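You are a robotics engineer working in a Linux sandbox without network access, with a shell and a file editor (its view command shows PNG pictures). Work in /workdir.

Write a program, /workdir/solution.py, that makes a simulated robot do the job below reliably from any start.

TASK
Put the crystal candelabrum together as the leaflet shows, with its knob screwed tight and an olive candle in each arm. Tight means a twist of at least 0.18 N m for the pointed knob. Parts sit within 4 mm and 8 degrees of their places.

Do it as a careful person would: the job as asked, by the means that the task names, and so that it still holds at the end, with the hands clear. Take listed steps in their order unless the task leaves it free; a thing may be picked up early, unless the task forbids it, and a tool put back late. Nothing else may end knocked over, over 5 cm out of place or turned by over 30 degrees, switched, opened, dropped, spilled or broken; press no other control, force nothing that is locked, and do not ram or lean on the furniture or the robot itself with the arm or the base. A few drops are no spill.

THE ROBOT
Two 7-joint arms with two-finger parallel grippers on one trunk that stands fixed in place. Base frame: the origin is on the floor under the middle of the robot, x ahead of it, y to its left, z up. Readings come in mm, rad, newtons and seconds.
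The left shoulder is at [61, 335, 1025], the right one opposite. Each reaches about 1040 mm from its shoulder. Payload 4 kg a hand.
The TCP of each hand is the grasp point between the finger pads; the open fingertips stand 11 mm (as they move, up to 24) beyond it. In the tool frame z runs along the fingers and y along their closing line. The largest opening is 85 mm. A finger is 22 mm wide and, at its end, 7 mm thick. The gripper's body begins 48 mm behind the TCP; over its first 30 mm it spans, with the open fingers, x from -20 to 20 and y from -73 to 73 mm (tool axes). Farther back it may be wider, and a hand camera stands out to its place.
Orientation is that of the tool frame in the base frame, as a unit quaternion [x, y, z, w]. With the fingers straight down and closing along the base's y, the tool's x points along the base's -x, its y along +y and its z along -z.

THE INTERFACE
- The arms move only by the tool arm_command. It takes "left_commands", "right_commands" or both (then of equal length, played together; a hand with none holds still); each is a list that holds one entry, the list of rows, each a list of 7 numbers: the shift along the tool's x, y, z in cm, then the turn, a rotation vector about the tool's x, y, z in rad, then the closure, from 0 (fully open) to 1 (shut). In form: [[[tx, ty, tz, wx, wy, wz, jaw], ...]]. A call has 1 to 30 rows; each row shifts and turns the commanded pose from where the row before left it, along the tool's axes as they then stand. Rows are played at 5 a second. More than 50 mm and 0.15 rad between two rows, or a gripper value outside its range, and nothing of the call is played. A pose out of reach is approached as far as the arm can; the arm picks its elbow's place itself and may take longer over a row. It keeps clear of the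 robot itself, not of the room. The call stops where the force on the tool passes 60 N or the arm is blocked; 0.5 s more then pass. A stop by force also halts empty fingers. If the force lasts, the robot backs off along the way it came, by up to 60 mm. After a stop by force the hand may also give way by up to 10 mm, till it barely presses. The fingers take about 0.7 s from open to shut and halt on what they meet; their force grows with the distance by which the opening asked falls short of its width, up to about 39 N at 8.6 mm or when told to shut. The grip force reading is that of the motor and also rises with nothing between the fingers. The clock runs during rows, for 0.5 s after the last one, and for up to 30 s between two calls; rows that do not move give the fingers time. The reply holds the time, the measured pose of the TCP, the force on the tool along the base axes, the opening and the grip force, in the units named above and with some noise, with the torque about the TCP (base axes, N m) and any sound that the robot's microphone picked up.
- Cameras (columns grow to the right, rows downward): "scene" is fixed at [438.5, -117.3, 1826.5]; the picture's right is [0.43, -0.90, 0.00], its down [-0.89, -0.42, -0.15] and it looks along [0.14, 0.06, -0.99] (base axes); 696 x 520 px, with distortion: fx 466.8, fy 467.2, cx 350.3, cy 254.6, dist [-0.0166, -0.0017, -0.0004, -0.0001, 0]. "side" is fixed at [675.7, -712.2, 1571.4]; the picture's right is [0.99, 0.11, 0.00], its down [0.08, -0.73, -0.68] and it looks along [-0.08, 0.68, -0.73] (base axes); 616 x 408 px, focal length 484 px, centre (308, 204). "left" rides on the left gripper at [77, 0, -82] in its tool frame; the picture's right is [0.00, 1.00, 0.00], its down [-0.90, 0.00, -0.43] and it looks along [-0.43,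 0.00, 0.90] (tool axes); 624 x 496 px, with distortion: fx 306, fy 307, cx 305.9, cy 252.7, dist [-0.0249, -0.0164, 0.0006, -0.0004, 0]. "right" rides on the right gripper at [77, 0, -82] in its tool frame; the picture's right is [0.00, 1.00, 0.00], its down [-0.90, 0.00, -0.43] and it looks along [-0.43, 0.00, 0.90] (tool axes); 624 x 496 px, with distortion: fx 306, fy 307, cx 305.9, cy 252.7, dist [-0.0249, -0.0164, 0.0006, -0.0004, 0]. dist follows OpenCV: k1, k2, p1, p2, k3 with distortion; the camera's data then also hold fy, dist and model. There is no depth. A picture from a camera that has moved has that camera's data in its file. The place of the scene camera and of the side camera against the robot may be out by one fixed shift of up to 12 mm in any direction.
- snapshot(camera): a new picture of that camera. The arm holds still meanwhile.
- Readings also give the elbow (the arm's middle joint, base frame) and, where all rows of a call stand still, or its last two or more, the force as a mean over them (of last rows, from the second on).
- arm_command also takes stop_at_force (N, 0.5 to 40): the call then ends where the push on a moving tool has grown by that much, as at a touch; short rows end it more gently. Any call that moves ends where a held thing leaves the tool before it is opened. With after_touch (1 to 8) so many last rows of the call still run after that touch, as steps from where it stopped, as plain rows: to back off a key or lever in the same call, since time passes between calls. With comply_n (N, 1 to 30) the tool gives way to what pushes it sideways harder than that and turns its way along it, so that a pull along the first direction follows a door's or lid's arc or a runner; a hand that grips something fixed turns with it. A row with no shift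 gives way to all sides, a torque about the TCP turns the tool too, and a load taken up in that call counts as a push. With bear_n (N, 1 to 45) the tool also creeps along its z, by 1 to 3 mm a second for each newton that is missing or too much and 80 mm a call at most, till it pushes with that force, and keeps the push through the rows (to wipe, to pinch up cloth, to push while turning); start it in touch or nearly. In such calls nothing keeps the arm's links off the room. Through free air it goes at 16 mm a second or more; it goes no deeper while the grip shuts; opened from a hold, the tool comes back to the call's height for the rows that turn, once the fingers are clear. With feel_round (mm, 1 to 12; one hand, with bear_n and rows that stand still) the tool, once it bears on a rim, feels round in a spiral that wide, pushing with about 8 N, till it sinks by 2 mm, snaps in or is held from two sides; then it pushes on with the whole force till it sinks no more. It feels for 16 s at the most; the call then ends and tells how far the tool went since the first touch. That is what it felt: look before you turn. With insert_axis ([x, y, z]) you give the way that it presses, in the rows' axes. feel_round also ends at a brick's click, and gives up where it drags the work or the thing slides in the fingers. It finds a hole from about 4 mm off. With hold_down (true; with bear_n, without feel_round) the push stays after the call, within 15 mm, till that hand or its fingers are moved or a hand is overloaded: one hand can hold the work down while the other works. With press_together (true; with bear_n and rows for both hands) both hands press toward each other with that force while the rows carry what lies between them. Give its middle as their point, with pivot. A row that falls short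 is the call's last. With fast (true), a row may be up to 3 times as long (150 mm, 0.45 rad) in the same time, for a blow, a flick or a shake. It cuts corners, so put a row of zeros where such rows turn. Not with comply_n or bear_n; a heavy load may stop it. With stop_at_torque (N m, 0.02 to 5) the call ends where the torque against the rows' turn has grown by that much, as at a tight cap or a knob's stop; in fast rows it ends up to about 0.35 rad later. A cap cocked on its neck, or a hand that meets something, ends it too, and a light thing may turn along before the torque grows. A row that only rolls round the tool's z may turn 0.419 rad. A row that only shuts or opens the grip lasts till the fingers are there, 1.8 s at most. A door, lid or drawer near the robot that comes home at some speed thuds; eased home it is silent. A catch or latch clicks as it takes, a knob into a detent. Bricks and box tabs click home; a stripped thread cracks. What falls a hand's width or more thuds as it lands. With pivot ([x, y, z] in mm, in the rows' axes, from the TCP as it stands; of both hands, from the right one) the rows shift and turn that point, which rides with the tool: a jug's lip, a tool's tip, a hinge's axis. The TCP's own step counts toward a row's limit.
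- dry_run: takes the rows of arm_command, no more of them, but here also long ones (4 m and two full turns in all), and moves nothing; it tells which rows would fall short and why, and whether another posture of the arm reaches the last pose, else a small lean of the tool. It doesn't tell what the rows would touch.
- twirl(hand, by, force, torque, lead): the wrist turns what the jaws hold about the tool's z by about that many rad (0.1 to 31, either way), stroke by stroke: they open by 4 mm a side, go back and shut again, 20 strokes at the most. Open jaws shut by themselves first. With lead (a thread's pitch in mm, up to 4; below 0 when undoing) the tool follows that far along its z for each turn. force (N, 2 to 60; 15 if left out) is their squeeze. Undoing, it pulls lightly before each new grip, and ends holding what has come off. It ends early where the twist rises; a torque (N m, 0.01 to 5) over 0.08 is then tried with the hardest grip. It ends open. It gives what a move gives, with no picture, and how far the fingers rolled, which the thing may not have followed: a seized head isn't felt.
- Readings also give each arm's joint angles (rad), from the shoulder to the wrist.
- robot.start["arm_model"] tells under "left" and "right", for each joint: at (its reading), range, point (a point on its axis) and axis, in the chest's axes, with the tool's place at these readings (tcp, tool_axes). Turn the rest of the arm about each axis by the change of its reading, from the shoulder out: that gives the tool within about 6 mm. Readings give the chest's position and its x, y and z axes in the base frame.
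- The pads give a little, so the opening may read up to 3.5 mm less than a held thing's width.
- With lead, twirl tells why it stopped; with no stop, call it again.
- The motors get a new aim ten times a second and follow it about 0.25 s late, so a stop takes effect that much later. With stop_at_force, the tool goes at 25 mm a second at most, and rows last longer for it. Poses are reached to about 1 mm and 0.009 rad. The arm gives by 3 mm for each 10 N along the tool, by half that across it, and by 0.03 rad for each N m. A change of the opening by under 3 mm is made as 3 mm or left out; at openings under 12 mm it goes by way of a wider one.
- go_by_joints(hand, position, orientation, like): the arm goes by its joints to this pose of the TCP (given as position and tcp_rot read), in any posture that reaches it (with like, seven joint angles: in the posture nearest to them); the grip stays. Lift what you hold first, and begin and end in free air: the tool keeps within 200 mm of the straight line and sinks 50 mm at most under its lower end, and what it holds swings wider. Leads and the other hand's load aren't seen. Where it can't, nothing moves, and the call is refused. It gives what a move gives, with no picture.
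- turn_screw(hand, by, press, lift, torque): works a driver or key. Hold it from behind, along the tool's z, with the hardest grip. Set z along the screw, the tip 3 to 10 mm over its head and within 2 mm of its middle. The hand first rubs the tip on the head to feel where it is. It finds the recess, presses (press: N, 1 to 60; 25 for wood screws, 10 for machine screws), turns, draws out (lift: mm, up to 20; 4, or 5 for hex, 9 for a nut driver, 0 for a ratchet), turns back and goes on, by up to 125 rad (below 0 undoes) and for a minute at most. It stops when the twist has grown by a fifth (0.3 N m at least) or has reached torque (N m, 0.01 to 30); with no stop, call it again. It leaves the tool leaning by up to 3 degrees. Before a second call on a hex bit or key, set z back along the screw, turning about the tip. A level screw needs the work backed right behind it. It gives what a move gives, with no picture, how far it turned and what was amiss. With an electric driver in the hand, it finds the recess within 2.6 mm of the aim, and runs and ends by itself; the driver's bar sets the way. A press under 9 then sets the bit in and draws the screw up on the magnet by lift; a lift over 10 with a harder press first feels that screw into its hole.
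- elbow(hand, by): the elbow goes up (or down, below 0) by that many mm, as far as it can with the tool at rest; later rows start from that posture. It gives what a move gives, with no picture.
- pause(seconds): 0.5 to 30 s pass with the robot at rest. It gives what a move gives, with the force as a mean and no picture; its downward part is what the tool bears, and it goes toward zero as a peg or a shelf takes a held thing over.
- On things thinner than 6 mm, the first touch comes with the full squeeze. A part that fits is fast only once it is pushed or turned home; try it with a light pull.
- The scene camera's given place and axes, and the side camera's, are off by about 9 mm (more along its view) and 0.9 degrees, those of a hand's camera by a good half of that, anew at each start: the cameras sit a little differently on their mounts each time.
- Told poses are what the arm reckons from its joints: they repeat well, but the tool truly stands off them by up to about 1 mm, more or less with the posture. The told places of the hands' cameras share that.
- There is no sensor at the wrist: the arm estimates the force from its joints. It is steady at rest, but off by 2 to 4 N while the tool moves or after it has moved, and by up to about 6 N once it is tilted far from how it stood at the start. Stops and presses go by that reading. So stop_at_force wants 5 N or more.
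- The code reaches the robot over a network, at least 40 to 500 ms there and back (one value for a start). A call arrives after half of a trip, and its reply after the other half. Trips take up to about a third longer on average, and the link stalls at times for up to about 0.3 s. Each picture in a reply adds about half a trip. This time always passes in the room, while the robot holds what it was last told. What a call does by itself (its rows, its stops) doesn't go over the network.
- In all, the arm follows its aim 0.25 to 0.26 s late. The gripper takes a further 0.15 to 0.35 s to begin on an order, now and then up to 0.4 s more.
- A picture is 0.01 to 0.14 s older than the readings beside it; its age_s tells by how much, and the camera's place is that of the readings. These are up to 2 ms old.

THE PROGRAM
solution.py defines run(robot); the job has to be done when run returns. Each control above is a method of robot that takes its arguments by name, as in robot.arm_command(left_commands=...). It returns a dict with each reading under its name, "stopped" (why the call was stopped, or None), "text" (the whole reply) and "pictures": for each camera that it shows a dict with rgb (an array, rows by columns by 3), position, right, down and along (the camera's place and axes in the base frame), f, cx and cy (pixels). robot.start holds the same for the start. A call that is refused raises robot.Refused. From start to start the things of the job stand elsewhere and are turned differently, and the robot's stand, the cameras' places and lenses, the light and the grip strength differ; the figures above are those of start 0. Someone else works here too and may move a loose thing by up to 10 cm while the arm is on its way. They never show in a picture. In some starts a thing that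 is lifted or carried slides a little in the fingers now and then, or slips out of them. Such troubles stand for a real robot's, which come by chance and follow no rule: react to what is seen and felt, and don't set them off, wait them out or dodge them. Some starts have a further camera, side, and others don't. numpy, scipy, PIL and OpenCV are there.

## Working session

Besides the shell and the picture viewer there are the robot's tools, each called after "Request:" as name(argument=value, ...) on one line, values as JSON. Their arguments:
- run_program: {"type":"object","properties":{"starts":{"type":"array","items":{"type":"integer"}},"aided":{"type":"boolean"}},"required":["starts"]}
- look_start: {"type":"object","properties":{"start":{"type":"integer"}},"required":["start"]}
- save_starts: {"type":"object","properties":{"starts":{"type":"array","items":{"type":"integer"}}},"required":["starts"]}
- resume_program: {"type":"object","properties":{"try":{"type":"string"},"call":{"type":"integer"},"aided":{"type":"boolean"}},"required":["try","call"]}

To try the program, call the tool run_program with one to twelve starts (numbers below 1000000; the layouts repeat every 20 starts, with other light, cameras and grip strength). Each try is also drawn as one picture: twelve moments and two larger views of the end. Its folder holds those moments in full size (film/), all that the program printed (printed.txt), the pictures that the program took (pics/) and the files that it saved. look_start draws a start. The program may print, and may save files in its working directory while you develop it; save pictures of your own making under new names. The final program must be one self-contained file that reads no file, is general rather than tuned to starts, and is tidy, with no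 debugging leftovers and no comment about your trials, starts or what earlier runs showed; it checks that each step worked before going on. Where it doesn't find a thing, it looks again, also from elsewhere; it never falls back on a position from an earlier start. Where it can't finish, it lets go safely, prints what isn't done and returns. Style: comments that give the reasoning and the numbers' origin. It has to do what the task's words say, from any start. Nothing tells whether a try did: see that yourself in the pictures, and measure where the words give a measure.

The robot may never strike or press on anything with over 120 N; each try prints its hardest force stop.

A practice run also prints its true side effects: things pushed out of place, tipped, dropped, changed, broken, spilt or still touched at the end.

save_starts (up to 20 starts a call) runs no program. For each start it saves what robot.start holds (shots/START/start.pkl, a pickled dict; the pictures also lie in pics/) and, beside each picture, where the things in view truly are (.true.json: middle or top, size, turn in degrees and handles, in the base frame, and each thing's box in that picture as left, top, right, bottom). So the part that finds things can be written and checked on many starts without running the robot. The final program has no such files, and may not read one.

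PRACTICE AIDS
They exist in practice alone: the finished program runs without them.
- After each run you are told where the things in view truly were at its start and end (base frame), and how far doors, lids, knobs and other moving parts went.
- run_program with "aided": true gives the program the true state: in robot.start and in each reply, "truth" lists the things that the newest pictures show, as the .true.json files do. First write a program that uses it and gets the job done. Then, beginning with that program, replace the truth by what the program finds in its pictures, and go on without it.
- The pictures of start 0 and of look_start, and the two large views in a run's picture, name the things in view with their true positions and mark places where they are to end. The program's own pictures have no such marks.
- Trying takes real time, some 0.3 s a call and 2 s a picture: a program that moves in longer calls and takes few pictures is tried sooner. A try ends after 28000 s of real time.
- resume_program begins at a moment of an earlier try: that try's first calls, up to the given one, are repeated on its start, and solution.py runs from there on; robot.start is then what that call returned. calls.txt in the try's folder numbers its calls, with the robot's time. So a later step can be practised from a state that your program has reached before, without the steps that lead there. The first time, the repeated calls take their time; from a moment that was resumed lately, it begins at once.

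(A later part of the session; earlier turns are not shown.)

```bash
cd /workdir; cat src/a_core.py src/b_parts.py
```

```text
import heapq
import itertools
from dataclasses import dataclass
from functools import cache, cached_property

import cv2
import numpy as np
from scipy import ndimage
from scipy.spatial import ConvexHull
from scipy.spatial.transform import Rotation

UP = np.array([0.0, 0.0, 1.0])


# ---------------------------------------------------------------- poses (4 x 4, mm and degrees)

def pose(xyz=(0, 0, 0), yaw=0.0, pitch=0.0, roll=0.0):
    T = np.eye(4)
    T[:3, :3] = Rotation.from_euler("ZYX", [yaw, pitch, roll], degrees=True).as_matrix()
    T[:3, 3] = xyz
    return T


def step(d):
    """The small motion d: a shift d[:3] and a rotation vector d[3:]."""
    T = np.eye(4)
    T[:3, :3] = cv2.Rodrigues(np.radians(np.asarray(d[3:6], float)))[0]
    T[:3, 3] = d[:3]
    return T


def inverse(T):
    out = np.eye(4)
    out[:3, :3] = T[:3, :3].T
    out[:3, 3] = -T[:3, :3].T @ T[:3, 3]
    return out


def apply(T, points):
    return np.asarray(points, float) @ T[:3, :3].T + T[:3, 3]


def shifted(T, by):
    T = T.copy()
    T[:3, 3] += by
    return T


def about(point, motion):
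    """The same motion, but turning about this point."""
    return shifted(motion, point - motion[:3, :3] @ point)


def heading(vector):
    return np.degrees(np.arctan2(vector[1], vector[0]))


def angle_between(a, b):
    return np.degrees(np.arccos(np.clip(np.dot(a, b) / np.linalg.norm(a) / np.linalg.norm(b), -1, 1)))


def wrap(angle, period=360.0):
    return (angle + period / 2) % period - period / 2


def ramp(value, zero, one):
    return np.clip((value - zero) / (one - zero), 0, 1)


def lattice(*axes):
    return np.stack(np.meshgrid(*axes, indexing="ij"), -1)


def disc(radius):
    return cv2.getStructuringElement(cv2.MORPH_ELLIPSE, (2 * round(radius) + 1,) * 2)


# ---------------------------------------------------------------- shapes

def circle(radius, z, sides=24):
    a = np.arange(sides) * 2 * np.pi / sides
    return np.c_[radius * np.cos(a), radius * np.sin(a), np.full(sides, float(z))]


def lathe(*profile, sides=24):
    """Corners of a turned solid with the given (radius, height) outline."""
    return np.vstack([circle(r, z, sides) for r, z in profile])


def box(xs, ys, zs):
    return np.array(list(itertools.product(xs, ys, zs)), float)


def oblong(x, y, half_x, half_y, z):
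    return np.array([[x + a * half_x, y + b * half_y, z] for a, b in ((-1, -1), (1, -1), (1, 1), (-1, 1))])


def tube(path, radius):
    """One solid for each stretch of a bent rod that runs through these (x, z)."""
    ball = lathe(*[(radius * np.cos(a), radius * np.sin(a)) for a in np.radians([-80, -50, -17, 17, 50, 80])], sides=10)
    return [np.vstack([ball + (a[0], 0, a[1]), ball + (b[0], 0, b[1])]) for a, b in zip(path, path[1:])]


class Shape:
    """A union of convex solids, with points along every edge that a picture may show.

    `lines` are closed outlines on upward faces, such as the mouths of holes."""

    def __init__(self, solids, lines=(), spacing=2.0):
        self.solids = [np.asarray(s, float) for s in solids]
        self.corners = np.vstack(self.solids)
        hulls = [ConvexHull(s) for s in self.solids]
        self.faces = [np.unique(h.equations.round(4), axis=0) for h in hulls]
        rows = []

        def add(a, b, n1, n2, sharp, own=None):
            count = max(1, round(np.linalg.norm(b - a) / spacing))
            points = a + (b - a) * ((np.arange(count) + 0.5) / count)[:, None]
            if own is not None:  # an edge that runs into another of the solids is no edge
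                sides = [self.depth(points + 0.3 * u - 0.05 * v, skip=own) for u, v in ((n1, n2), (n2, n1))]
                points = points[np.maximum(*sides) < 0]
            rows.extend([*p, *(b - a) / np.linalg.norm(b - a), *n1, *n2, sharp] for p in points)

        for own, hull in enumerate(hulls):
            normals = hull.equations[:, :3]
            for i, (triangle, neighbours) in enumerate(zip(hull.simplices, hull.neighbors)):
                for k, j in enumerate(neighbours):
                    bend = normals[i] @ normals[j]
                    if i < j and bend < 0.9999:
                        add(*hull.points[np.delete(triangle, k)], normals[i], normals[j], bend < 0.6, own)
        for line in lines:
            for a, b in zip(line, np.roll(line, -1, axis=0)):
                add(a, b, UP, UP, True)
        rows = np.array(rows)
        self.points, self.tangents, self.n1, self.n2 = np.split(rows[:, :12], 4, axis=1)
        self.sharp = rows[:, 12] > 0

    @cached_property
    def filling(self):
        """Points that fill the shape evenly."""
        low, high = self.corners.min(axis=0), self.corners.max(axis=0)
        pitch = np.prod(high - low) ** (1 / 3) / 9
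        points = lattice(*[np.arange(a + pitch / 2, b, pitch) for a, b in zip(low, high)]).reshape(-1, 3)
        return points[self.depth(points) > 0]

    @cached_property
    def middle(self):
        return self.filling.mean(axis=0)

    def depth(self, points, skip=None):
        """How deep the points lie in the shape; outside, roughly minus their distance."""
        depth = np.full(len(points), -np.inf)
        for i, faces in enumerate(self.faces):
            if i != skip:
                depth = np.maximum(depth, -(points @ faces[:, :3].T + faces[:, 3]).max(axis=1))
        return depth

    def hides(self, eye, points):
        """Which lines of sight from the eye to the points pass through the shape."""
        hidden = np.zeros(len(points), bool)
        for faces in self.faces:
            height = faces[:, :3] @ eye + faces[:, 3] + 0.05
            rate = (points - eye) @ faces[:, :3].T
            with np.errstate(divide="ignore", invalid="ignore"):
                crossing = -height / rate
            enter = np.where(rate < 0, crossing, 0).max(axis=1)
            leave = np.where(rate > 0, crossing, 1).min(axis=1)
            hidden |= enter < np.minimum(leave, 0.999)
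        return hidden

    def edges(self, eye):
        """Points and tangents of the outline and of the sharp edges that face the eye."""
        sight = eye - self.points
        a, b = (np.einsum("ij,ij->i", n, sight) > 0 for n in (self.n1, self.n2))
        shown = np.flatnonzero((a != b) | (a & self.sharp))
        if len(self.solids) > 1:
            shown = shown[~self.hides(eye, self.points[shown])]
        return self.points[shown], self.tangents[shown]


# ---------------------------------------------------------------- the gripper

FULL_GAP = 85.3


def fingertip(gap):
    """How far the fingertips stand beyond the TCP: they swing on links, from 11 mm to 24.4 mm."""
    return np.interp(gap, [0, 21, 31, 42, 53, 64, 75, FULL_GAP], [24.4, 24.3, 23.6, 22.4, 20.7, 18.3, 15.1, 11.0])


def finger_solids(gap):
    tip, inner = fingertip(gap), gap / 2
    solids = [box((-21, 21), (-45, 45), (-95, -47))]
    for s in (-1, 1):
        solids.append(box((-11, 11), (s * inner, s * (inner + 7.5)), (tip - 38, tip)))
        solids.append(np.vstack([box((-14, 14), (s * (inner + 0.5), s * (inner + 21)), (tip - 62, tip - 40)),
                                 box((-14, 14), (s * (inner + 7), s * (inner + 14)), (tip - 34,))]))
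        solids.append(np.vstack([box((-20, 20), (s * (inner + 12), s * (inner + 26)), (tip - 44,)),
                                 box((-20, 20), (s * 10, s * max(64, inner + 33)), (-80,))]))
    return solids


@cache
def gripper_points(gap):
    """Points all over the hand, 7 mm apart at most."""
    shape = Shape(finger_solids(gap) + [
        lathe((38, -230), (38, -100), sides=12),  # body
        box((-58, -35), (-18, 18), (-123, -85)),  # plug
        box((66, 98), (-16, 16), (-116, -84)),  # camera
        box((30, 82), (-16, 16), (-130, -100)),  # its bracket
        box((0, 80), (-50, 50), (-175, -140))], spacing=4)  # the white housing above it
    points = lattice(*[np.arange(a, b, 7.0) for a, b in zip(shape.corners.min(0), shape.corners.max(0))]).reshape(-1, 3)
    return np.vstack([shape.corners, shape.points, points[abs(shape.depth(points) - 3.5) <= 3.5]])


class PadSides:
    """The outlines of the pads' light sides, which face the camera: a ruler right where things are held."""

    def __init__(self, gap):
        near, far, ys = fingertip(gap) - 38.5, fingertip(gap) - 3.9, gap / 2 + np.array([1.65, 6.85])
        rows = [(11, y, z, 0, 0, 1) for y in ys for z in np.arange(near + 1, far, 1.5)]
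        rows += [(11, y, z, 0, 1, 0) for y in ys.mean() + np.array([-1.7, 0, 1.7]) for z in (near, far)]
        self.rows = np.vstack([rows, np.array(rows) * (1, -1, 1, 1, 1, 1)])

    def edges(self, eye):
        return self.rows[:, :3], self.rows[:, 3:]


# ---------------------------------------------------------------- pictures

FAINT = 4.0  # levels per pixel: a gentler slope is mostly grain or the mat's pattern
COLOURS = BRASS, OLIVE, GLASS, PALE, BLUE = range(5)  # wood counts as brass


def camera_pose(picture):
    T = np.eye(4)
    u, _, vt = np.linalg.svd(np.array([picture["right"], picture["down"], picture["along"]], float).T)
    T[:3, :3], T[:3, 3] = u @ vt, picture["position"]
    return T


def sample(image, uv):
    """Values of the image at the points uv (... x 2), interpolated."""
    flat = np.clip(uv, -9, 9999).reshape(-1, 2).astype(np.float32)
    grid = np.resize(flat, (len(flat) // 512 + 1, 512, 2))  # remap takes no long rows
    values = cv2.remap(image, grid, None, cv2.INTER_LINEAR, borderMode=cv2.BORDER_CONSTANT)
    return values.reshape(-1, *image.shape[2:])[:len(flat)].reshape(uv.shape[:-1] + image.shape[2:])


class View:
    """One picture of a hand's camera, with the pose of the tool that took it."""

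    def __init__(self, hand, picture):
        self.hand, self.gap = hand, hand.gap
        self.tool = camera_pose(picture) @ inverse(hand.told_mount)
        self.tool[:3, 3] = hand.at[:3, 3]
        self.focal = np.array([picture["f"], picture.get("fy", picture["f"])], float)
        self.centre = np.array([picture["cx"], picture["cy"]], float)
        self.distortion = np.array(picture.get("dist", [0] * 5), float)
        self.rgb = cv2.GaussianBlur(np.asarray(picture["rgb"], np.float32), (0, 0), 0.7)

    def forget(self):
        """Drops what was worked out with an older estimate of the camera's mount."""
        for name in ("free", "colours"):
            vars(self).pop(name, None)

    @property
    def camera(self):
        return self.tool @ self.hand.mount

    def pixels(self, q):
        """Picture positions of points in the camera's axes."""
        depth = np.maximum(q[..., 2], 1.0)
        x, y = q[..., 0] / depth, q[..., 1] / depth
        k1, k2, p1, p2, k3 = self.distortion
        r = np.minimum(x * x + y * y, 2.2)  # beyond the picture's corners the polynomial folds back
        g = 1 + r * (k1 + r * (k2 + r * k3))
        u = x * g + 2 * p1 * x * y + p2 * (r + 2 * x * x)
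        v = y * g + 2 * p2 * x * y + p1 * (r + 2 * y * y)
        return np.stack([u, v], -1) * self.focal + self.centre

    def project(self, points):
        return self.pixels(apply(inverse(self.camera), points))

    @cached_property
    def free(self):
        """1 where the picture is not filled by the hand's own fingers."""
        fingers = np.zeros(self.rgb.shape[:2], np.uint8)
        for solid in finger_solids(self.gap):
            outline = np.clip(self.pixels(apply(inverse(self.hand.mount), solid)), -3000, 3000)
            cv2.fillConvexPoly(fingers, cv2.convexHull(outline.round().astype(np.int32)), 1)
        fingers = cv2.dilate(fingers, disc(2 if self.hand.calibrated else 12))
        return np.pad(1 - fingers[4:-4, 4:-4], 4).astype(np.float32)

    @cached_property
    def tensor(self):
        """The products xx, xy and yy of the colour gradient."""
        gx, gy = (cv2.Sobel(self.rgb, cv2.CV_32F, *d, scale=1 / 8) for d in ((1, 0), (0, 1)))
        return np.stack([(gx * gx).sum(2), (gx * gy).sum(2), (gy * gy).sum(2)], -1)

    @cached_property
    def colours(self):
        """How much each pixel looks like each of COLOURS, from 0 to 1.

        Logarithms of colour ratios hardly change with the light. Red to blue is -0.3 for the mat, 0.1 to 0.3 for
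        plinth and table, and over 0.55 for wood, brass and wax; green to red is 0 for wax, -0.2 or less for the others.
        Glass has no colour: it shows as fine edges on the mat that belong to nothing else."""
        r, g, b = np.log(self.rgb + 4).transpose(2, 0, 1)
        brightness = self.rgb.mean(axis=2)
        yellow = ramp(r - b, 0.3, 0.5)
        olive = yellow * ramp(g - r, -0.13, -0.06) * ramp(brightness, 190, 150)
        pale = ramp(brightness, 90, 125) * (1 - yellow)
        opaque = cv2.dilate(np.maximum(cv2.erode(pale, disc(3)), cv2.erode(yellow, disc(1))), disc(7))
        glitter = ramp(np.sqrt(self.tensor[..., 0] + self.tensor[..., 2]) / (brightness + 20), 0.015, 0.06)
        maps = [yellow - olive, olive, glitter * (1 - opaque), pale, ramp(r - b, -0.03, -0.18)]
        return (np.dstack(maps) * self.free[..., None]).astype(np.float32)

    def edges(self, shape, T, behind=(), masked=True):
        """Visible edge points of a shape at T in the camera's axes, their pixels and their normals there.

        `behind` lists what may stand in front of it, as (shape, pose in the base frame)."""
        points, tangents = shape.edges(inverse(T)[:3, 3])
        uv = self.pixels(apply(T, points))
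        along = self.pixels(apply(T, points + tangents)) - uv
        length = np.linalg.norm(along, axis=1)
        depth = apply(T, points)[:, 2]
        shown = (length * depth > 0.3 * self.focal[0]) & (depth > 20)  # not seen end-on
        if masked:
            shown &= sample(self.free, uv) > 0.5
        for other, at in behind:
            to_other = inverse(at) @ self.camera
            shown[shown] = ~other.hides(to_other[:3, 3], apply(to_other @ T, points[shown]))
        return points[shown], uv[shown], along[shown, ::-1] * (1, -1) / length[shown, None]

    def nearest_edges(self, uv, normals, reach):
        """Offsets along the normals to the best colour edge within reach (px), and its slope."""
        t = np.arange(-reach - 1, reach + 1.01, 0.5)
        profile = sample(self.rgb, uv[:, None] + normals[:, None] * t[:, None])
        slope = np.linalg.norm(profile[:, 2:] - profile[:, :-2], axis=2)
        left, mid, right = slope[:, :-2], slope[:, 1:-1], slope[:, 2:]
        merit = np.where((mid >= left) & (mid > right), np.sqrt(mid) * np.exp(-0.5 * (t[2:-2] / reach) ** 2), 0)
        best = np.arange(len(uv)), merit.argmax(axis=1)
        left, mid, right = left[best], mid[best], right[best]
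        offset = t[2:-2][best[1]] + 0.25 * (left - right) / np.minimum(left - 2 * mid + right, -1e-6)
        return np.clip(offset, -reach - 1, reach + 1), np.where(merit[best] > 0, mid, 0)

    def edge_match(self, uv, normals):
        """From -1 to 1: how much more the picture changes across the edges than along them."""
        J = sample(self.tensor, uv)
        nx, ny = normals[..., 0], normals[..., 1]
        across = J[..., 0] * nx * nx + 2 * J[..., 1] * nx * ny + J[..., 2] * ny * ny
        total = J[..., 0] + J[..., 2]
        return (2 * across - total) / (total + FAINT ** 2)


def fit_edges(items, spread, reaches):
    """Parameters x, each near 0 within its `spread`, that lay the shapes' edges on the pictures' edges.

    An item is (view, shape, x -> pose in the camera's axes, what hides it, whether the fingers do)."""
    spread = np.asarray(spread, float)
    x, free = np.zeros(len(spread)), np.flatnonzero(spread)
    for reach in reaches:
        errors, slopes, weights = [], [], []
        for view, shape, place, behind, masked in items:
            points, uv, normals = view.edges(shape, place(x), behind, masked)
            if len(points):
                offset, strength = view.nearest_edges(uv, normals, reach)
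                moved = [view.pixels(apply(place(x + 0.01 * e), points)) - uv for e in np.eye(len(x))[free]]
                errors.append(offset)
                slopes.append(np.einsum("kij,ij->ik", np.array(moved), normals) / 0.01)
                weights.append(strength ** 2 / (strength ** 2 + FAINT ** 2))
        if not errors:
            break
        error, J, weight = np.concatenate(errors), np.vstack(slopes), np.concatenate(weights)
        # Neighbouring points err together, so each counts as a measurement of 1 px only.
        prior, dx = spread[free] ** -2.0, np.zeros(len(free))
        for _ in range(5):
            w = weight / (1 + ((error - J @ dx) / max(0.5, reach / 3)) ** 2)
            dx = np.linalg.solve(J.T @ (J * w[:, None]) + np.diag(prior), J.T @ (w * error) - prior * x[free])
        x[free] += dx
    return x


# ---------------------------------------------------------------- the kit
# All sizes were measured in close pictures. Each part has its origin in the middle of its underside and z along
# its axis; the base's origin lies on the mat.

def lying(height, roll=0.0, pitch=90.0):
    """The pose of a part on its side, rolled so that one pair of its flats stands upright."""
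    return pose((0, 0, height), pitch=pitch) @ pose(yaw=roll)


@dataclass(eq=False)
class Kind:
    name: str
    count: int
    shape: Shape
    colour: int
    sharpness: float  # its usual edge score in pictures; glass has the faintest edges
    period: float  # it looks the same when turned by this much about its axis
    flat: float  # direction across one pair of the faces that the pads can hold
    width: float  # finger gap with these faces held
    opening: float  # finger gap for getting round it
    hold: tuple  # the point that goes between the pads
    floor: float  # the fingertips stay above this level of the part
    tilt: float  # the tool's tilt at which the camera sees best where the part goes
    travel: float  # how far it slides from first touch to its seat
    laid: np.ndarray  # its pose over the mat as it is laid out
    fallen: tuple = ()  # its other poses of rest
    stand: Shape = None  # what holds it as it is laid out

    def rest(self, index):
        """One of its poses of rest, with its middle over the origin."""
        T = (self.laid, *self.fallen)[index]
        return shifted(T, -apply(T, self.shape.middle) * (1, 1, 0))


BASE = Shape([box((-55, 55), (-55, 55), (0, 18)), lathe((45, 18), (45, 19), (16, 36), sides=48),
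              box((-4, 4), (-4, 4), (36, 145)), lathe((2.5, 145), (2.5, 158.5))], spacing=3)
BLOCK = Shape([lathe((17, 0), (17, 22), sides=12)])  # encloses a square wooden block at any turn
SLOT_RADIUS, CUP_RADIUS = 21.5, 65.0  # stem to slot, and tenon to cup
FLANGE, CUP_FLOOR, CUP_RIM = 46.0, 49.0, 71.0  # levels of an arm
CUP_SOLIDS = [lathe((10.4, FLANGE), (10.4, CUP_RIM)), lathe((15, FLANGE - 2), (15, FLANGE))]
CUP = Shape(CUP_SOLIDS, [circle(6.7, CUP_RIM)], spacing=1.2)

LARGE_BEAD = Kind("large bead", 1, Shape([lathe((15, 0), (24, 15), (24, 37), (15, 52), sides=8)]), GLASS,
                  sharpness=0.4, period=45, flat=22.5, width=44.3, opening=66, hold=(0, 0, 27), floor=2, tilt=30, travel=122.5,
                  laid=pose(), fallen=(lying(22.2, 22.5),))
SMALL_BEAD = Kind("small bead", 1, Shape([lathe((10.4, 0), (16.5, 10.5), (16.5, 25.5), (10.4, 36), sides=8)]), GLASS,
                  sharpness=0.4, period=45, flat=22.5, width=30.3, opening=52, hold=(0, 0, 18), floor=2, tilt=20, travel=48.5,
                  laid=pose(), fallen=(lying(15.2, 22.5),))
HUB = Kind("hub", 1, Shape([box((-29, 29), (-11, 11), (0, 22)), box((-11, 11), (-29, 29), (0, 22))],
                           [oblong(0, 0, 4.45, 4.45, 22)]
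                           + [oblong(s * SLOT_RADIUS, 0, 4.8, 2.7, 22) for s in (-1, 1)]
                           + [oblong(0, s * SLOT_RADIUS, 2.7, 4.8, 22) for s in (-1, 1)], spacing=1.5), BRASS,
           sharpness=0.7, period=90, flat=0, width=58, opening=76, hold=(0, 0, 12), floor=2, tilt=25, travel=70.5, laid=pose())
KNOB = Kind("knob", 1, Shape([lathe((13.5, 0), (13.5, 16), (0.4, 36), sides=12)]), BRASS,
            sharpness=0.55, period=30, flat=15, width=26.2, opening=46, hold=(0, 0, 12), floor=2.5, tilt=0, travel=6.5,
            laid=pose(), fallen=(lying(13.0, 15), lying(19.8, 15, 123)))
ARM = Kind("arm", 4, Shape([solid + (CUP_RADIUS, 0, 0) for solid in CUP_SOLIDS]
                           + [box((-4.5, 4.5), (-2.5, 2.5), (0, 19.3)), box((-5.8, 5.8), (-4, 4), (19.3, 27.3))]
                           + tube([(0, 24.5), (14.5, 30.2), (21.7, 25.5), (39.4, 11.7), (53.9, 12), (64.7, 22.6),
                                   (CUP_RADIUS, 41)], 3.4), [circle(6.7, CUP_RIM) + (CUP_RADIUS, 0, 0)]), BRASS,
           sharpness=0.7, period=360, flat=0, width=20.8, opening=42, hold=(CUP_RADIUS, 0, 58), floor=FLANGE + 2, tilt=10,
           travel=19.3, laid=pose((0, 0, 3.2), pitch=2.7),  # it sags by the play of its tenon
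           fallen=tuple(pose((0, 0, 3), pitch=-8, roll=s * 86) for s in (-1, 1)), stand=BLOCK)
RING = Kind("ring", 4, Shape([lathe((16.6, 0), (24, 9.5), (24, 10), sides=12)], [circle(12.2, 10, 12)]), GLASS,
            sharpness=0.33, period=30, flat=15, width=46.4, opening=66, hold=(0, 0, 5), floor=1.5, tilt=10,
            travel=CUP_RIM - FLANGE, laid=pose())
CANDLE = Kind("candle", 4, Shape([lathe((6.5, 0), (6.5, 113), (1.5, 125)), lathe((0.7, 125), (0.7, 131), sides=8)]),
              OLIVE, sharpness=0.48, period=15, flat=0, width=12.9, opening=36, hold=(0, 0, 85), floor=30, tilt=12,
              travel=CUP_RIM - CUP_FLOOR, laid=pose(), fallen=(lying(6.5),), stand=BLOCK)
KINDS = (LARGE_BEAD, HUB, SMALL_BEAD, KNOB, ARM, RING, CANDLE)  # in the leaflet's order
```

```bash
cd /workdir; cat src/c_hand.py src/d_find.py
```

```text
# ---------------------------------------------------------------- moving a hand

DOWN = np.diag([-1.0, 1.0, -1.0, 1.0])
WRIST = 309.5  # from the TCP back to the middle of the wrist, in the arm's model
REACH = 722.0  # from the shoulder to the middle of the wrist: 735 mm with the elbow straight


class Mishap(Exception):
    """A step went wrong in a way that a new look and another attempt may mend."""


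def tool_pose(xyz, yaw, tilt=0.0, lean=0.0):
    """Fingers down. At yaw 0 the camera is on the robot's side; a positive tilt raises it."""
    return pose(xyz, yaw, tilt, lean) @ DOWN


def tool_angles(T):
    """Yaw, tilt and lean of a pose of the tool."""
    return np.degrees([np.arctan2(-T[1, 0], -T[0, 0]), np.arcsin(np.clip(T[2, 0], -1, 1)),
                       np.arctan2(T[2, 1], -T[2, 2])])


class Hand:
    def __init__(self, robot, side):
        self.robot, self.side, self.sign = robot, side, 1 if side == "left" else -1
        self.shoulder = np.add(robot.start["chest position"], (61, 335 * self.sign, 0))
        self.offset = np.zeros(3)  # makes both arms' readings agree at the base; they differ by a millimetre or two
        self.read(robot.start)
        self.asked_gap = FULL_GAP
        self.mount = self.told_mount = inverse(self.at) @ camera_pose(robot.start["pictures"][side])
        self.calibrated = False

    def read(self, reply):
        def own(name):
            return reply[f"{self.side}_{name}"]

        self.at = pose(own("position") + self.offset)
        self.at[:3, :3] = Rotation.from_quat(own("tcp_rot")).as_matrix()
        self.gap, self.torque = own("finger_gap"), np.array(own("wrist_torque"))
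        # The last joint turns by less than a full circle, so its reading tells which way round the hand is wound.
        forearm = heading(self.at[:3, 3] - WRIST * self.at[:3, 2] - own("elbow"))
        self.winding = forearm + self.sign * (180 - np.degrees(own("joint angles")[6]))
        return reply["stopped"]

    def look(self):
        view = View(self, self.robot.snapshot(camera=self.side)["pictures"][self.side])
        self.at = view.tool.copy()  # the camera's axes are told more finely than the tool's
        return view

    def extension(self, T):
        return np.linalg.norm(T[:3, 3] - WRIST * T[:3, 2] - self.shoulder)

    def mid_yaw(self, T):
        """The yaw at which the last joint is in the middle of its range, near this pose."""
        return heading(T[:3, 3] - WRIST * T[:3, 2] - self.shoulder) + self.sign * 175

    def angles(self, T):
        """Yaw, tilt and lean, with the yaw counted the way that the last joint can get there."""
        yaw, tilt, lean = tool_angles(T)
        middle = self.winding if T is self.at else self.mid_yaw(T)
        return np.array([middle + wrap(yaw - middle), tilt, lean])

    def strain(self, T):
        """0 for a pose that is easy to take, more near the arm's limits, and infinite beyond them."""
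        reach, twist = self.extension(T), abs(self.angles(T)[0] - self.mid_yaw(T))
        if reach > REACH or twist > 155:
            return np.inf
        across = -self.sign * T[1, 3]  # far over on the other side it comes near the parked hand
        return 3 * (ramp(reach, REACH - 35, REACH) + ramp(twist, 125, 155) + ramp(across, 100, 220))

    def between(self, start, end, stride, turn=8.0):
        """Poses that lead from start to end in steps of at most so many mm and degrees."""
        a, b = (np.r_[T[:3, 3], self.angles(T)] for T in (start, end))
        if abs(wrap(b[3] - a[3])) < 10:  # a small correction never goes the long way round
            b[3] = a[3] + wrap(b[3] - a[3])
        count = int(np.ceil(max(np.linalg.norm(b[:3] - a[:3]) / stride, np.linalg.norm(b[3:] - a[3:]) / turn, 1)))
        return [tool_pose(q[:3], *q[3:]) for q in np.linspace(a, b, count + 1)[1:]]

    def rows(self, poses):
        """Rows from the measured pose through these poses."""
        closure = float(np.clip(1 - self.asked_gap / FULL_GAP, 0, 1))
        changes = (inverse(a) @ b for a, b in zip([self.at] + poses, poses))
        return [[*(d[:3, 3] / 10).tolist(), *Rotation.from_matrix(d[:3, :3]).as_rotvec().tolist(), closure]
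                for d in changes]

    def play(self, poses, **options):
        """Goes through the poses; returns why the robot stopped on the way, if it did."""
        rows = self.rows(poses)
        for i in range(0, len(rows), 30):
            stopped = self.read(self.robot.arm_command(**{f"{self.side}_commands": [rows[i:i + 30]]}, **options))
            if stopped:
                return stopped
        return None

    def move(self, *corners, stride=45.0):
        """Goes through free air by way of these poses. A row of rest at each keeps the arm from cutting the corner."""
        poses = []
        for start, end in zip((self.at, *corners), corners):
            poses += self.between(start, end, stride) + [end]
        stopped = self.play(poses + poses[-1:])
        error = inverse(corners[-1]) @ self.at
        if stopped or np.linalg.norm(error[:3, 3]) > 8 or np.trace(error[:3, :3]) < 2.99:  # 8 mm, 6 degrees
            raise Mishap(stopped or f"the {self.side} hand fell short of its aim")

    def can_pass(self, corners):
        poses = [T for a, b in zip((self.at, *corners), corners) for T in self.between(a, b, 250, 60)]
        return "short" not in self.robot.dry_run(**{f"{self.side}_commands": [self.rows(poses)[:30]]})["text"]

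    def push(self, poses, force):
        """Goes through the poses; tells whether a touch with this force ended the way."""
        stopped = self.play(poses, stop_at_force=force)
        if stopped and "left the tool" in stopped:
            raise Mishap(stopped)
        return bool(stopped)

    def feel(self, axis):
        """Presses along the axis and feels round for the way in."""
        self.play([self.at] * 2, bear_n=8, feel_round=3, insert_axis=(axis @ self.at[:3, :3]).tolist())

    def grip(self, gap):
        self.asked_gap = gap
        self.play([self.at])
        self.play([self.at])

    def holds(self, kind):
        return self.asked_gap == 0 and abs(self.gap - kind.width) < 3.5


# ---------------------------------------------------------------- finding things

CELL = 3.0  # mm, of the grids on which things are searched
USUAL_FILL = {BRASS: 0.55, OLIVE: 0.43, GLASS: 0.28}  # what a part's pattern scores on the part itself
LEVELS = np.arange(3.0, 125, 7)  # heights over the mat at which colours are collected


@dataclass(eq=False)
class Thing:
    kind: Kind
    at: np.ndarray
    score: float = 1.0  # how clearly it was seen; 1 is usual

    @property
    def middle(self):
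        return apply(self.at, self.kind.shape.middle)

    @property
    def solid(self):
        return self.kind.shape, self.at

    @property
    def on_stand(self):
        return self.kind.stand is not None and self.at[2, 2] > 0.8


def colour_grid(views, points):
    """The colours at these points in space, averaged over the pictures that show them."""
    total, seen = 0, 0
    for view in views:
        uv = view.project(points)
        total = total + np.concatenate([sample(view.colours[..., :3], uv), sample(view.colours[..., 3:], uv)], -1)
        seen = seen + sample(view.free, uv)
    return total / np.maximum(seen, min(2, len(views)))[..., None]


def turned(pattern, yaw):
    middle = (len(pattern) - 1) / 2
    return cv2.warpAffine(pattern, cv2.getRotationMatrix2D((middle, middle), yaw, 1), pattern.shape)


def correlate(layers, patterns, yaw):
    return sum(cv2.filter2D(layer, -1, turned(pattern, yaw), borderType=cv2.BORDER_CONSTANT)
               for layer, pattern in zip(layers, patterns))


def find_base(views):
    """The rough pose of the base: a brass disc on a pale square on blue, at the height where all pictures agree."""
    xs, ys, offsets = np.arange(350, 1000, 5.0), np.arange(-550, 550, 5.0), np.arange(-100, 101, 5.0)
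    cells = lattice(offsets, offsets)
    radius, side = np.linalg.norm(cells, axis=2), abs(cells).max(axis=2)
    patterns = [(m / m.sum() / 3).astype(np.float32) for m in (radius < 44, (radius > 47) & (side < 55),
                                                               (side > 57) & (side < 70))]
    best = 0.6, None  # the leaflet's drawings and the like reach 0.45
    for z in np.arange(600, 950, 5.0):
        colours = colour_grid(views, lattice(xs, ys, [z])[:, :, 0])
        for yaw in range(-45, 45, 10):
            score = correlate([colours[..., c] for c in (BRASS, PALE, BLUE)], patterns, yaw)
            i, j = np.unravel_index(score.argmax(), score.shape)
            if score[i, j] > best[0]:
                best = score[i, j], pose((xs[i], ys[j], z - 18), yaw)
    return best[1]


@cache
def patterns_of(kind, rest):
    """For each of LEVELS that the part reaches: plus where it is, minus in a shell round it."""
    T = kind.rest(rest)
    corners = apply(T, kind.shape.corners)
    cells = np.ceil((np.linalg.norm(corners[:, :2], axis=1).max() + 10) / CELL)
    offsets = np.arange(-cells, cells + 1) * CELL
    points = lattice(offsets, offsets, LEVELS[LEVELS < corners[:, 2].max() + 1])
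    depth = kind.shape.depth(apply(inverse(T), points.reshape(-1, 3))).reshape(points.shape[:3])
    inside, shell = depth > -2, (depth < -4) & (depth > -10)
    if kind is RING:  # only its rim shows
        radius = np.linalg.norm(points[..., :2], axis=-1)
        inside, shell = abs(radius - 21) < 4.5, abs(radius - 31) < 3.5
    inside, shell = (m / np.maximum(m.sum(axis=(0, 1)), 8) for m in (inside, shell))  # thin levels count as well
    return (inside / inside.sum() - shell / shell.sum()).astype(np.float32).transpose(2, 0, 1)


def edge_scores(views, shape, T, behind=(), shifts=np.zeros((1, 3))):
    """How well the pictures show the shape's edges when it stands at T plus each of these small shifts."""
    total, count = np.zeros(len(shifts)), 0
    middle = apply(T, shape.middle)
    for view in views:
        _, uv, normals = view.edges(shape, inverse(view.camera) @ T, behind)
        moves = view.project(middle + shifts) - view.project(middle)
        if len(uv):
            total += view.edge_match(uv + moves[:, None], normals).sum(axis=1)
            count += len(uv)
    return total / max(count, 30)


def refine(views, shape, T, spread, frame, behind=()):
    """The pose near T at which the shape fits the pictures. It may shift along and turn about the frame's axes."""
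    def moved(x):
        return frame @ step(x) @ inverse(frame) @ T

    items = [(v, shape, lambda x, to=inverse(v.camera): to @ moved(x), behind, True) for v in views]
    return moved(fit_edges(items, spread, (4, 3, 2, 2)))


def locate(views, shape, T, within, turn, spread, behind=()):
    """The shape's pose and edge score in the pictures, looked for within so many mm and degrees of T."""
    offsets = np.arange(-within, within + 0.1, 1.5)
    shifts = lattice(offsets, offsets, [0.0]).reshape(-1, 3)
    best = -np.inf, T
    for yaw in np.linspace(-turn, turn, 1 + 2 * int(np.ceil(turn / 5))):
        trial = about(apply(T, shape.middle), pose(yaw=yaw)) @ T
        scores = edge_scores(views, shape, trial, behind, shifts)
        if scores.max() > best[0]:
            best = scores.max(), shifted(trial, shifts[scores.argmax()])
    T = refine(views, shape, best[1], spread, pose(T[:3, 3]), behind)
    return T, edge_scores(views, shape, T, behind)[0]


def locate_loose(views, kind, T, behind=()):
    """A loose part near T. One that lies on its side may rest on something, and a candle may lean in its block."""
    fallen = T[2, 2] < 0.8
    lean = 2.0 if fallen or kind is CANDLE else 0.0
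    turn = 8 if fallen or kind.period > 45 else 0 if kind is CANDLE else kind.period / 2
    at, score = locate(views, kind.shape, T, 6, turn, [2, 2, 2 * fallen, lean, lean, 3 * bool(turn)], behind)
    return Thing(kind, at, score / kind.sharpness)


def calibrate(hand, views, base):
    """Fits the camera's mount and the base's pose together to pictures of the base from several sides.

    The told mount is off by up to 13 mm and 1 degree. A second round adds the finger pads, in the pictures where
    the light falls on their sides; that ties the camera to the fingertips within about 0.3 mm."""
    for reaches in ((16, 12, 8, 5, 3), (8, 5, 3, 2, 2)):
        def mount(x, start=hand.mount):
            return start @ step(x[:6])

        def standing(x, start=base):
            return start @ step([*x[6:9], 0, 0, x[9]])

        items = [(v, BASE, lambda x, v=v: inverse(v.tool @ mount(x)) @ standing(x), (), True) for v in views]
        if hand.calibrated:
            items += [(v, PadSides(v.gap), lambda x: inverse(mount(x)), (), False)
                      for v in views if tool_angles(v.tool)[1] > 15]
        x = fit_edges(items, [5, 5, 8, 1, 1, 1, 10, 10, 10, 5], reaches)
        hand.mount, base, hand.calibrated = mount(x), standing(x), True
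        for view in views:
            view.forget()
    if edge_scores(views, BASE, base)[0] < 0.55:  # a good fit scores 0.8
        raise Mishap(f"the {hand.side} camera's pictures of the base do not agree")
    return base


def find_mat(views, base):
    """The outline of the blue mat on which the base stands."""
    offsets = np.arange(-600, 600, 5.0)
    cells = lattice(base[0, 3] + offsets, base[1, 3] + offsets, [base[2, 3]])[:, :, 0]
    labels, _ = ndimage.label(colour_grid(views, cells)[..., BLUE] > 0.45)
    near = labels[(np.linalg.norm(cells - base[:3, 3], axis=2) < 130) & (labels > 0)]
    points = cells[labels == np.bincount(near).argmax()][:, :2]
    return points[ConvexHull(points).vertices]


def closest(views, point, count):
    """The nearest pictures that show this point."""
    showing = [v for v in views if sample(v.free, v.project(point)[None])[0] > 0.5]
    return sorted(showing, key=lambda v: np.linalg.norm(v.camera[:3, 3] - point))[:count]


def overlap(shape, T, others):
    """Whether a good part of the shape lies inside the others, given as (shape, pose)."""
    points = apply(T, shape.filling)
    inside = np.zeros(len(points), bool)
    for other, at in others:
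        if np.linalg.norm(at[:2, 3] - T[:2, 3]) < 200:
            inside |= other.depth(apply(inverse(at), points)) > -1
    return inside.mean() > 0.2


class Search:
    """Looks for loose parts in an area of the table, given as a convex outline."""

    def __init__(self, views, outline, level):
        self.views, self.level = views, level
        low, high = outline.min(axis=0), outline.max(axis=0)
        self.xs, self.ys = (np.arange(a - 60, b + 60, CELL) for a, b in zip(low, high))
        self.grid = colour_grid(views, lattice(self.xs, self.ys, level + LEVELS))
        self.area = np.zeros(self.grid.shape[:2], np.uint8)
        cv2.fillConvexPoly(self.area, ((outline - low + 60) / CELL)[:, ::-1].round().astype(np.int32), 1)

    def candidates(self, kind, rest, count):
        """Poses at which the part's colour fills its shape best."""
        T = kind.rest(rest)
        yaws = np.arange(0, 360 if rest else kind.period if kind.period > 45 else 1, 10)
        layers = np.ascontiguousarray(self.grid[..., kind.colour].transpose(2, 0, 1))
        scores = np.array([correlate(layers, patterns_of(kind, rest), yaw) for yaw in yaws])
        best = scores.max(axis=0) * self.area
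        peaks = np.argwhere((best == cv2.dilate(best, disc(4))) & (best > 0.08))
        for i, j in sorted(peaks, key=lambda p: -best[tuple(p)])[:count]:
            yield best[i, j], pose((self.xs[i], self.ys[j], self.level), yaws[scores[:, i, j].argmax()]) @ T

    def find(self, wanted, taken, stands, fallen):
        """Loose parts, as many of each kind as wanted at most, and the stands: those known and any more.

        The best matches are taken first, and no other may overlap them or what is taken already. Parts on stands
        come before the rest, so that their wooden blocks are not mistaken for brass."""
        found, stands = [], list(stands)
        for kind in (k for k in wanted if wanted[k]):
            others = taken if kind.stand else taken + stands
            for rest in range(1 + len(kind.fallen) * fallen):
                trials = [c for c in self.candidates(kind, rest, 30) if not overlap(kind.shape, c[1], others)]
                for filled, T in trials[:wanted[kind] + 5]:
                    thing = locate_loose(closest(self.views, apply(T, kind.shape.middle), 4), kind, T)
                    thing.score *= filled / USUAL_FILL[kind.colour]
                    found.append(thing)
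        things = []
        for thing in sorted(found, key=lambda t: (not (t.on_stand and t.score > 0.7), -t.score)):
            others = taken + [t.solid for t in things] + ([] if thing.on_stand else stands)
            if (thing.score > 0.45 and sum(t.kind is thing.kind for t in things) < wanted[thing.kind]
                    and not overlap(*thing.solid, others)):
                things.append(thing)
                stand = thing.kind.stand, pose((*thing.at[:2, 3], self.level))
                if thing.on_stand and not overlap(*stand, stands):
                    stands.append(stand)
        return things, stands
```

```bash
cd /workdir; cat src/e_plan.py src/f_bench.py
```

```text
# ---------------------------------------------------------------- planning

class Relief:
    """A map of how high things stand on the table. The hand comes and goes from straight above, so this is all that
    it needs to keep clear of them."""

    CORNER, PITCH, SIZE = np.array([200.0, -700.0]), 2.0, (500, 700)

    def __init__(self, solids, level, mat):
        heights = np.zeros(self.SIZE, np.float32)
        pieces = [apply(at, solid) for shape, at in solids for solid in shape.solids]
        for piece in sorted(pieces, key=lambda p: p[:, 2].max()):
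            cv2.fillConvexPoly(heights, cv2.convexHull(self.cells(piece)[:, ::-1].copy()), piece[:, 2].max() - level)
        # The leaflet leans back from just behind the mat.
        behind = self.CORNER[0] + self.PITCH * np.arange(self.SIZE[0]) - mat[:, 0].max() - 15
        heights = np.maximum(heights, np.clip(2.5 * behind, 0, 350)[:, None].astype(np.float32))
        self.widened = {margin: level + cv2.dilate(heights + (heights > 0) * np.float32(min(margin / 2, 5)),
                                                   disc(margin / self.PITCH)) for margin in (2, 8, 14, 22)}

    def cells(self, points):
        cells = ((points[:, :2] - self.CORNER) / self.PITCH).round().astype(np.int32)
        return np.clip(cells, 0, np.array(self.SIZE, np.int32) - 1)

    def lift(self, points, margin):
        """How far the points would have to rise to be clear of everything, with this margin to the sides."""
        return (self.widened[margin][tuple(self.cells(points).T)] - points[:, 2]).max()

    def crowding(self, T, kind):
        """0 where the hand has room to open and shut on such a part, more where it is tight, infinite where it hits."""
        points = apply(T, np.vstack([gripper_points(kind.opening), gripper_points(kind.width)]))
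        return next((cost for margin, cost in ((14, 0), (8, 1.5), (2, 6)) if self.lift(points, margin) < -0.5), np.inf)

    def route(self, hand, start, end, load=None):
        """The corners of a way up, across and down. The load is given as points in the tool's axes."""
        points = np.vstack([gripper_points(FULL_GAP)[::2], gripper_points(CANDLE.width)[::2]]
                           + ([] if load is None else [load]))
        height = max(T[2, 3] + self.lift(apply(T, points), 22) for T in [start] + hand.between(start, end, 20, 12))
        height += 10 if load is None else 22  # a load may slide down in the fingers
        return [shifted(T, (height - T[2, 3]) * UP) for T in (start, end) if T[2, 3] < height - 3] + [end]


def grasp_of(thing, yaw, tilt, ground):
    """The tool's pose in the part's axes: the part 12 mm beyond the TCP, near the end of the pads, but with the
    fingertips no lower than the part allows and 1.5 mm over the ground at least."""
    kind = thing.kind
    tips = box((-11, 11), (-kind.width / 2, kind.width / 2), [fingertip(kind.width)])
    grasp = tool_pose(kind.hold, yaw, tilt) @ pose((0, 0, -12))
    grasp = shifted(grasp, UP * max(0, kind.floor - apply(grasp, tips)[:, 2].min()))
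    return shifted(grasp, thing.at[2, :3] * max(0, ground + 1.5 - apply(thing.at @ grasp, tips)[:, 2].min()))


def is_upright(T):
    """Whether the fingers point downward, within 52 degrees, and stand side by side."""
    return T[2, 2] < -0.61 and abs(T[2, 1]) < 0.22


@dataclass(eq=False)
class Plan:
    hand: Hand
    thing: Thing
    grasp: np.ndarray  # the tool's pose in the part's axes
    turn: np.ndarray  # which of its like-looking turns the part gets at its place


def plans(bench, things, seat, rise, period):
    """Ways to bring one of the things to the seat from `rise` above it, the easiest first.

    Each is a hand, a pair of the part's faces, a tilt about the closing line, and a turn by some periods."""
    kind, tilts = things[0].kind, np.arange(-135, 136, 5)
    yaws = kind.flat + 90 + np.arange(0, 360, min(kind.period, 180) * (2 if kind is CANDLE else 1))
    queue, order = [], itertools.count()
    relief = bench.relief(things[0] if len(things) == 1 else None)

    @cache
    def cost_at_seat(hand, yaw, tilt):
        T = seat @ grasp_of(Thing(kind, seat), yaw, tilt, bench.level)
        cost = hand.strain(T) + hand.strain(shifted(T, rise * UP)) if is_upright(T) else np.inf
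        if cost == np.inf:
            return cost
        lean = tool_angles(T)[1]
        if kind is CANDLE and seat[2, 2] > 0.8 and lean > 22:  # the camera would see the candle end-on
            cost += 30
        if kind is KNOB and abs(lean) > 1:  # it would have to be taken anew for screwing
            cost += 6
        return cost + ((lean - kind.tilt) / 10) ** 2 + relief.crowding(T, kind)

    for hand, thing, yaw, tilt in itertools.product(bench.hands, things, yaws, tilts):
        if is_upright(thing.at @ tool_pose((0, 0, 0), yaw, tilt)):
            grasp = grasp_of(thing, yaw, tilt, bench.level)
            pick = thing.at @ grasp
            cost = hand.strain(pick) + hand.strain(shifted(pick, 100 * UP)) + 2 * (hand is not bench.busy)
            for turn in np.arange(0, 360, period) if cost < np.inf else ():
                total = cost + cost_at_seat(hand, (yaw + turn) % 360, tilt)
                if total < np.inf:
                    there = hand.angles(seat @ pose(yaw=turn) @ grasp)[0]
                    total += np.abs(np.diff([hand.angles(hand.at)[0], hand.angles(pick)[0], there])).sum() / 150
                    heapq.heappush(queue, (total, next(order), False, Plan(hand, thing, grasp, pose(yaw=turn))))
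    crowding = {}
    while queue:
        cost, _, complete, plan = heapq.heappop(queue)
        if complete:
            yield plan
            continue
        if id(plan.grasp) not in crowding:
            crowding[id(plan.grasp)] = bench.relief(plan.thing).crowding(plan.thing.at @ plan.grasp, kind)
        if crowding[id(plan.grasp)] < np.inf:
            heapq.heappush(queue, (cost + crowding[id(plan.grasp)], next(order), True, plan))


# ---------------------------------------------------------------- what is where

# Poses for looking, for the left hand; the right hand's mirror them. x, y, z, yaw, tilt.
FIRST_LOOKS = ((520, 200, 1060, 180, 30), (560, 130, 1100, 150, 45), (480, 340, 1060, 200, 20))  # from the robot
ROUND_BASE = ((15, 210, 255, 270, -20), (0, 150, 215, 225, 0), (85, 250, 255, 160, 25), (-5, 200, 255, 90, 25))
OTHER_PLACES = ((0, 0), (60, 70), (-30, -70), (90, -60), (-20, 110))  # shifts of ROUND_BASE for further looks
PARKED = (400, 400, 1060, 100, 10)


def mirrored(hand, x, y, z, yaw, tilt):
    return tool_pose((x, hand.sign * y, z), hand.sign * yaw, tilt)


class Bench:
    """The two hands, and what they know of the things on the table."""

    def __init__(self, robot):
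        self.hands = [Hand(robot, "right"), Hand(robot, "left")]
        self.busy = None  # the hand that is over the table
        self.base = self.mat = self.level = None
        self.loose, self.placed, self.stands, self.views = [], [], [], []
        self.places = itertools.cycle(OTHER_PLACES)
        self.reliefs = {}

    def solids(self, without=None):
        return [(BASE, self.base)] + self.stands + [t.solid for t in self.loose + self.placed if t is not without]

    def relief(self, without=None):
        solids = self.solids(without)
        key = b"".join(at.tobytes() for _, at in solids)
        if key not in self.reliefs:
            self.reliefs = dict(list(self.reliefs.items())[-6:]) | {key: Relief(solids, self.level, self.mat)}
        return self.reliefs[key]

    def travel(self, hand, to, load=None):
        hand.move(*([to] if self.mat is None else self.relief().route(hand, hand.at, to, load)))

    def use(self, hand):
        """Gets the other hand out of this one's way."""
        for other in self.hands:
            parked = mirrored(other, *PARKED)
            if other is not hand and np.linalg.norm(other.at[:3, 3] - parked[:3, 3]) > 20:
                self.travel(other, parked)
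        self.busy = hand

    def look_round(self, hand, shift):
        """Pictures of this hand's half of the table, each with the base in it."""
        self.use(hand)
        hand.asked_gap, views = FULL_GAP, []
        poses = [shifted(mirrored(hand, x + shift[0], y + shift[1], *rest), self.base[:3, 3])
                 for x, y, *rest in ROUND_BASE]
        for T in sorted(poses, key=lambda T: abs(hand.angles(T)[0]), reverse=abs(hand.angles(hand.at)[0]) > 170):
            if self.mat is not None:
                T = shifted(T, UP * max(0, self.relief().lift(apply(T, gripper_points(FULL_GAP)), 22) + 12))
            if hand.strain(T) < np.inf:
                self.travel(hand, T)
                views.append(hand.look())
        return views

    def explore(self):
        """Finds the base, calibrates both cameras on it, and finds the mat and the parts."""
        for place in FIRST_LOOKS:
            for hand in self.hands:
                hand.move(mirrored(hand, *place))
                self.views.append(hand.look())
            self.base = find_base(self.views[-4:])
            if self.base is not None:
                break
        else:
            raise Mishap("the base is nowhere to be seen")
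        seen = []
        for hand in self.hands:
            for attempt, shift in enumerate(OTHER_PLACES[:3]):
                self.views += self.look_round(hand, shift)
                try:
                    seen.append(calibrate(hand, [v for v in self.views if v.hand is hand], self.base))
                    break
                except Mishap:
                    hand.mount, hand.calibrated = hand.told_mount, False
                    if attempt == 2:
                        raise
        yaws = [heading(T[:, 0]) for T in seen]
        self.base = pose((seen[0][:3, 3] + seen[1][:3, 3]) / 2, yaws[0] + wrap(yaws[1] - yaws[0], 90) / 2)
        for hand, T in zip(self.hands, seen):
            hand.offset = self.base[:3, 3] - T[:3, 3]
            hand.at = shifted(hand.at, hand.offset)
        for view in self.views:
            view.tool = shifted(view.tool, view.hand.offset)
        self.level, self.mat = self.base[2, 3], find_mat(self.views, self.base)
        next(self.places)
        self.take_stock(fallen=False)
        if any(self.missing(kind) for kind in KINDS):
            self.survey()

    def missing(self, kind):
        return kind.count - sum(t.kind is kind for t in self.loose + self.placed)

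    def take_stock(self, fallen):
        self.loose = []
        self.loose, self.stands = Search(self.views, self.mat, self.level).find(
            {kind: self.missing(kind) for kind in KINDS}, [(BASE, self.base)] + [t.solid for t in self.placed],
            self.stands, fallen)

    def survey(self):
        """Looks at the whole table again, from other places than the last time, and finds the loose parts anew."""
        shift = next(self.places)
        hands = sorted(self.hands, key=lambda hand: hand is not self.busy)
        self.views = [view for hand in hands for view in self.look_round(hand, shift)]
        self.take_stock(fallen=True)
```

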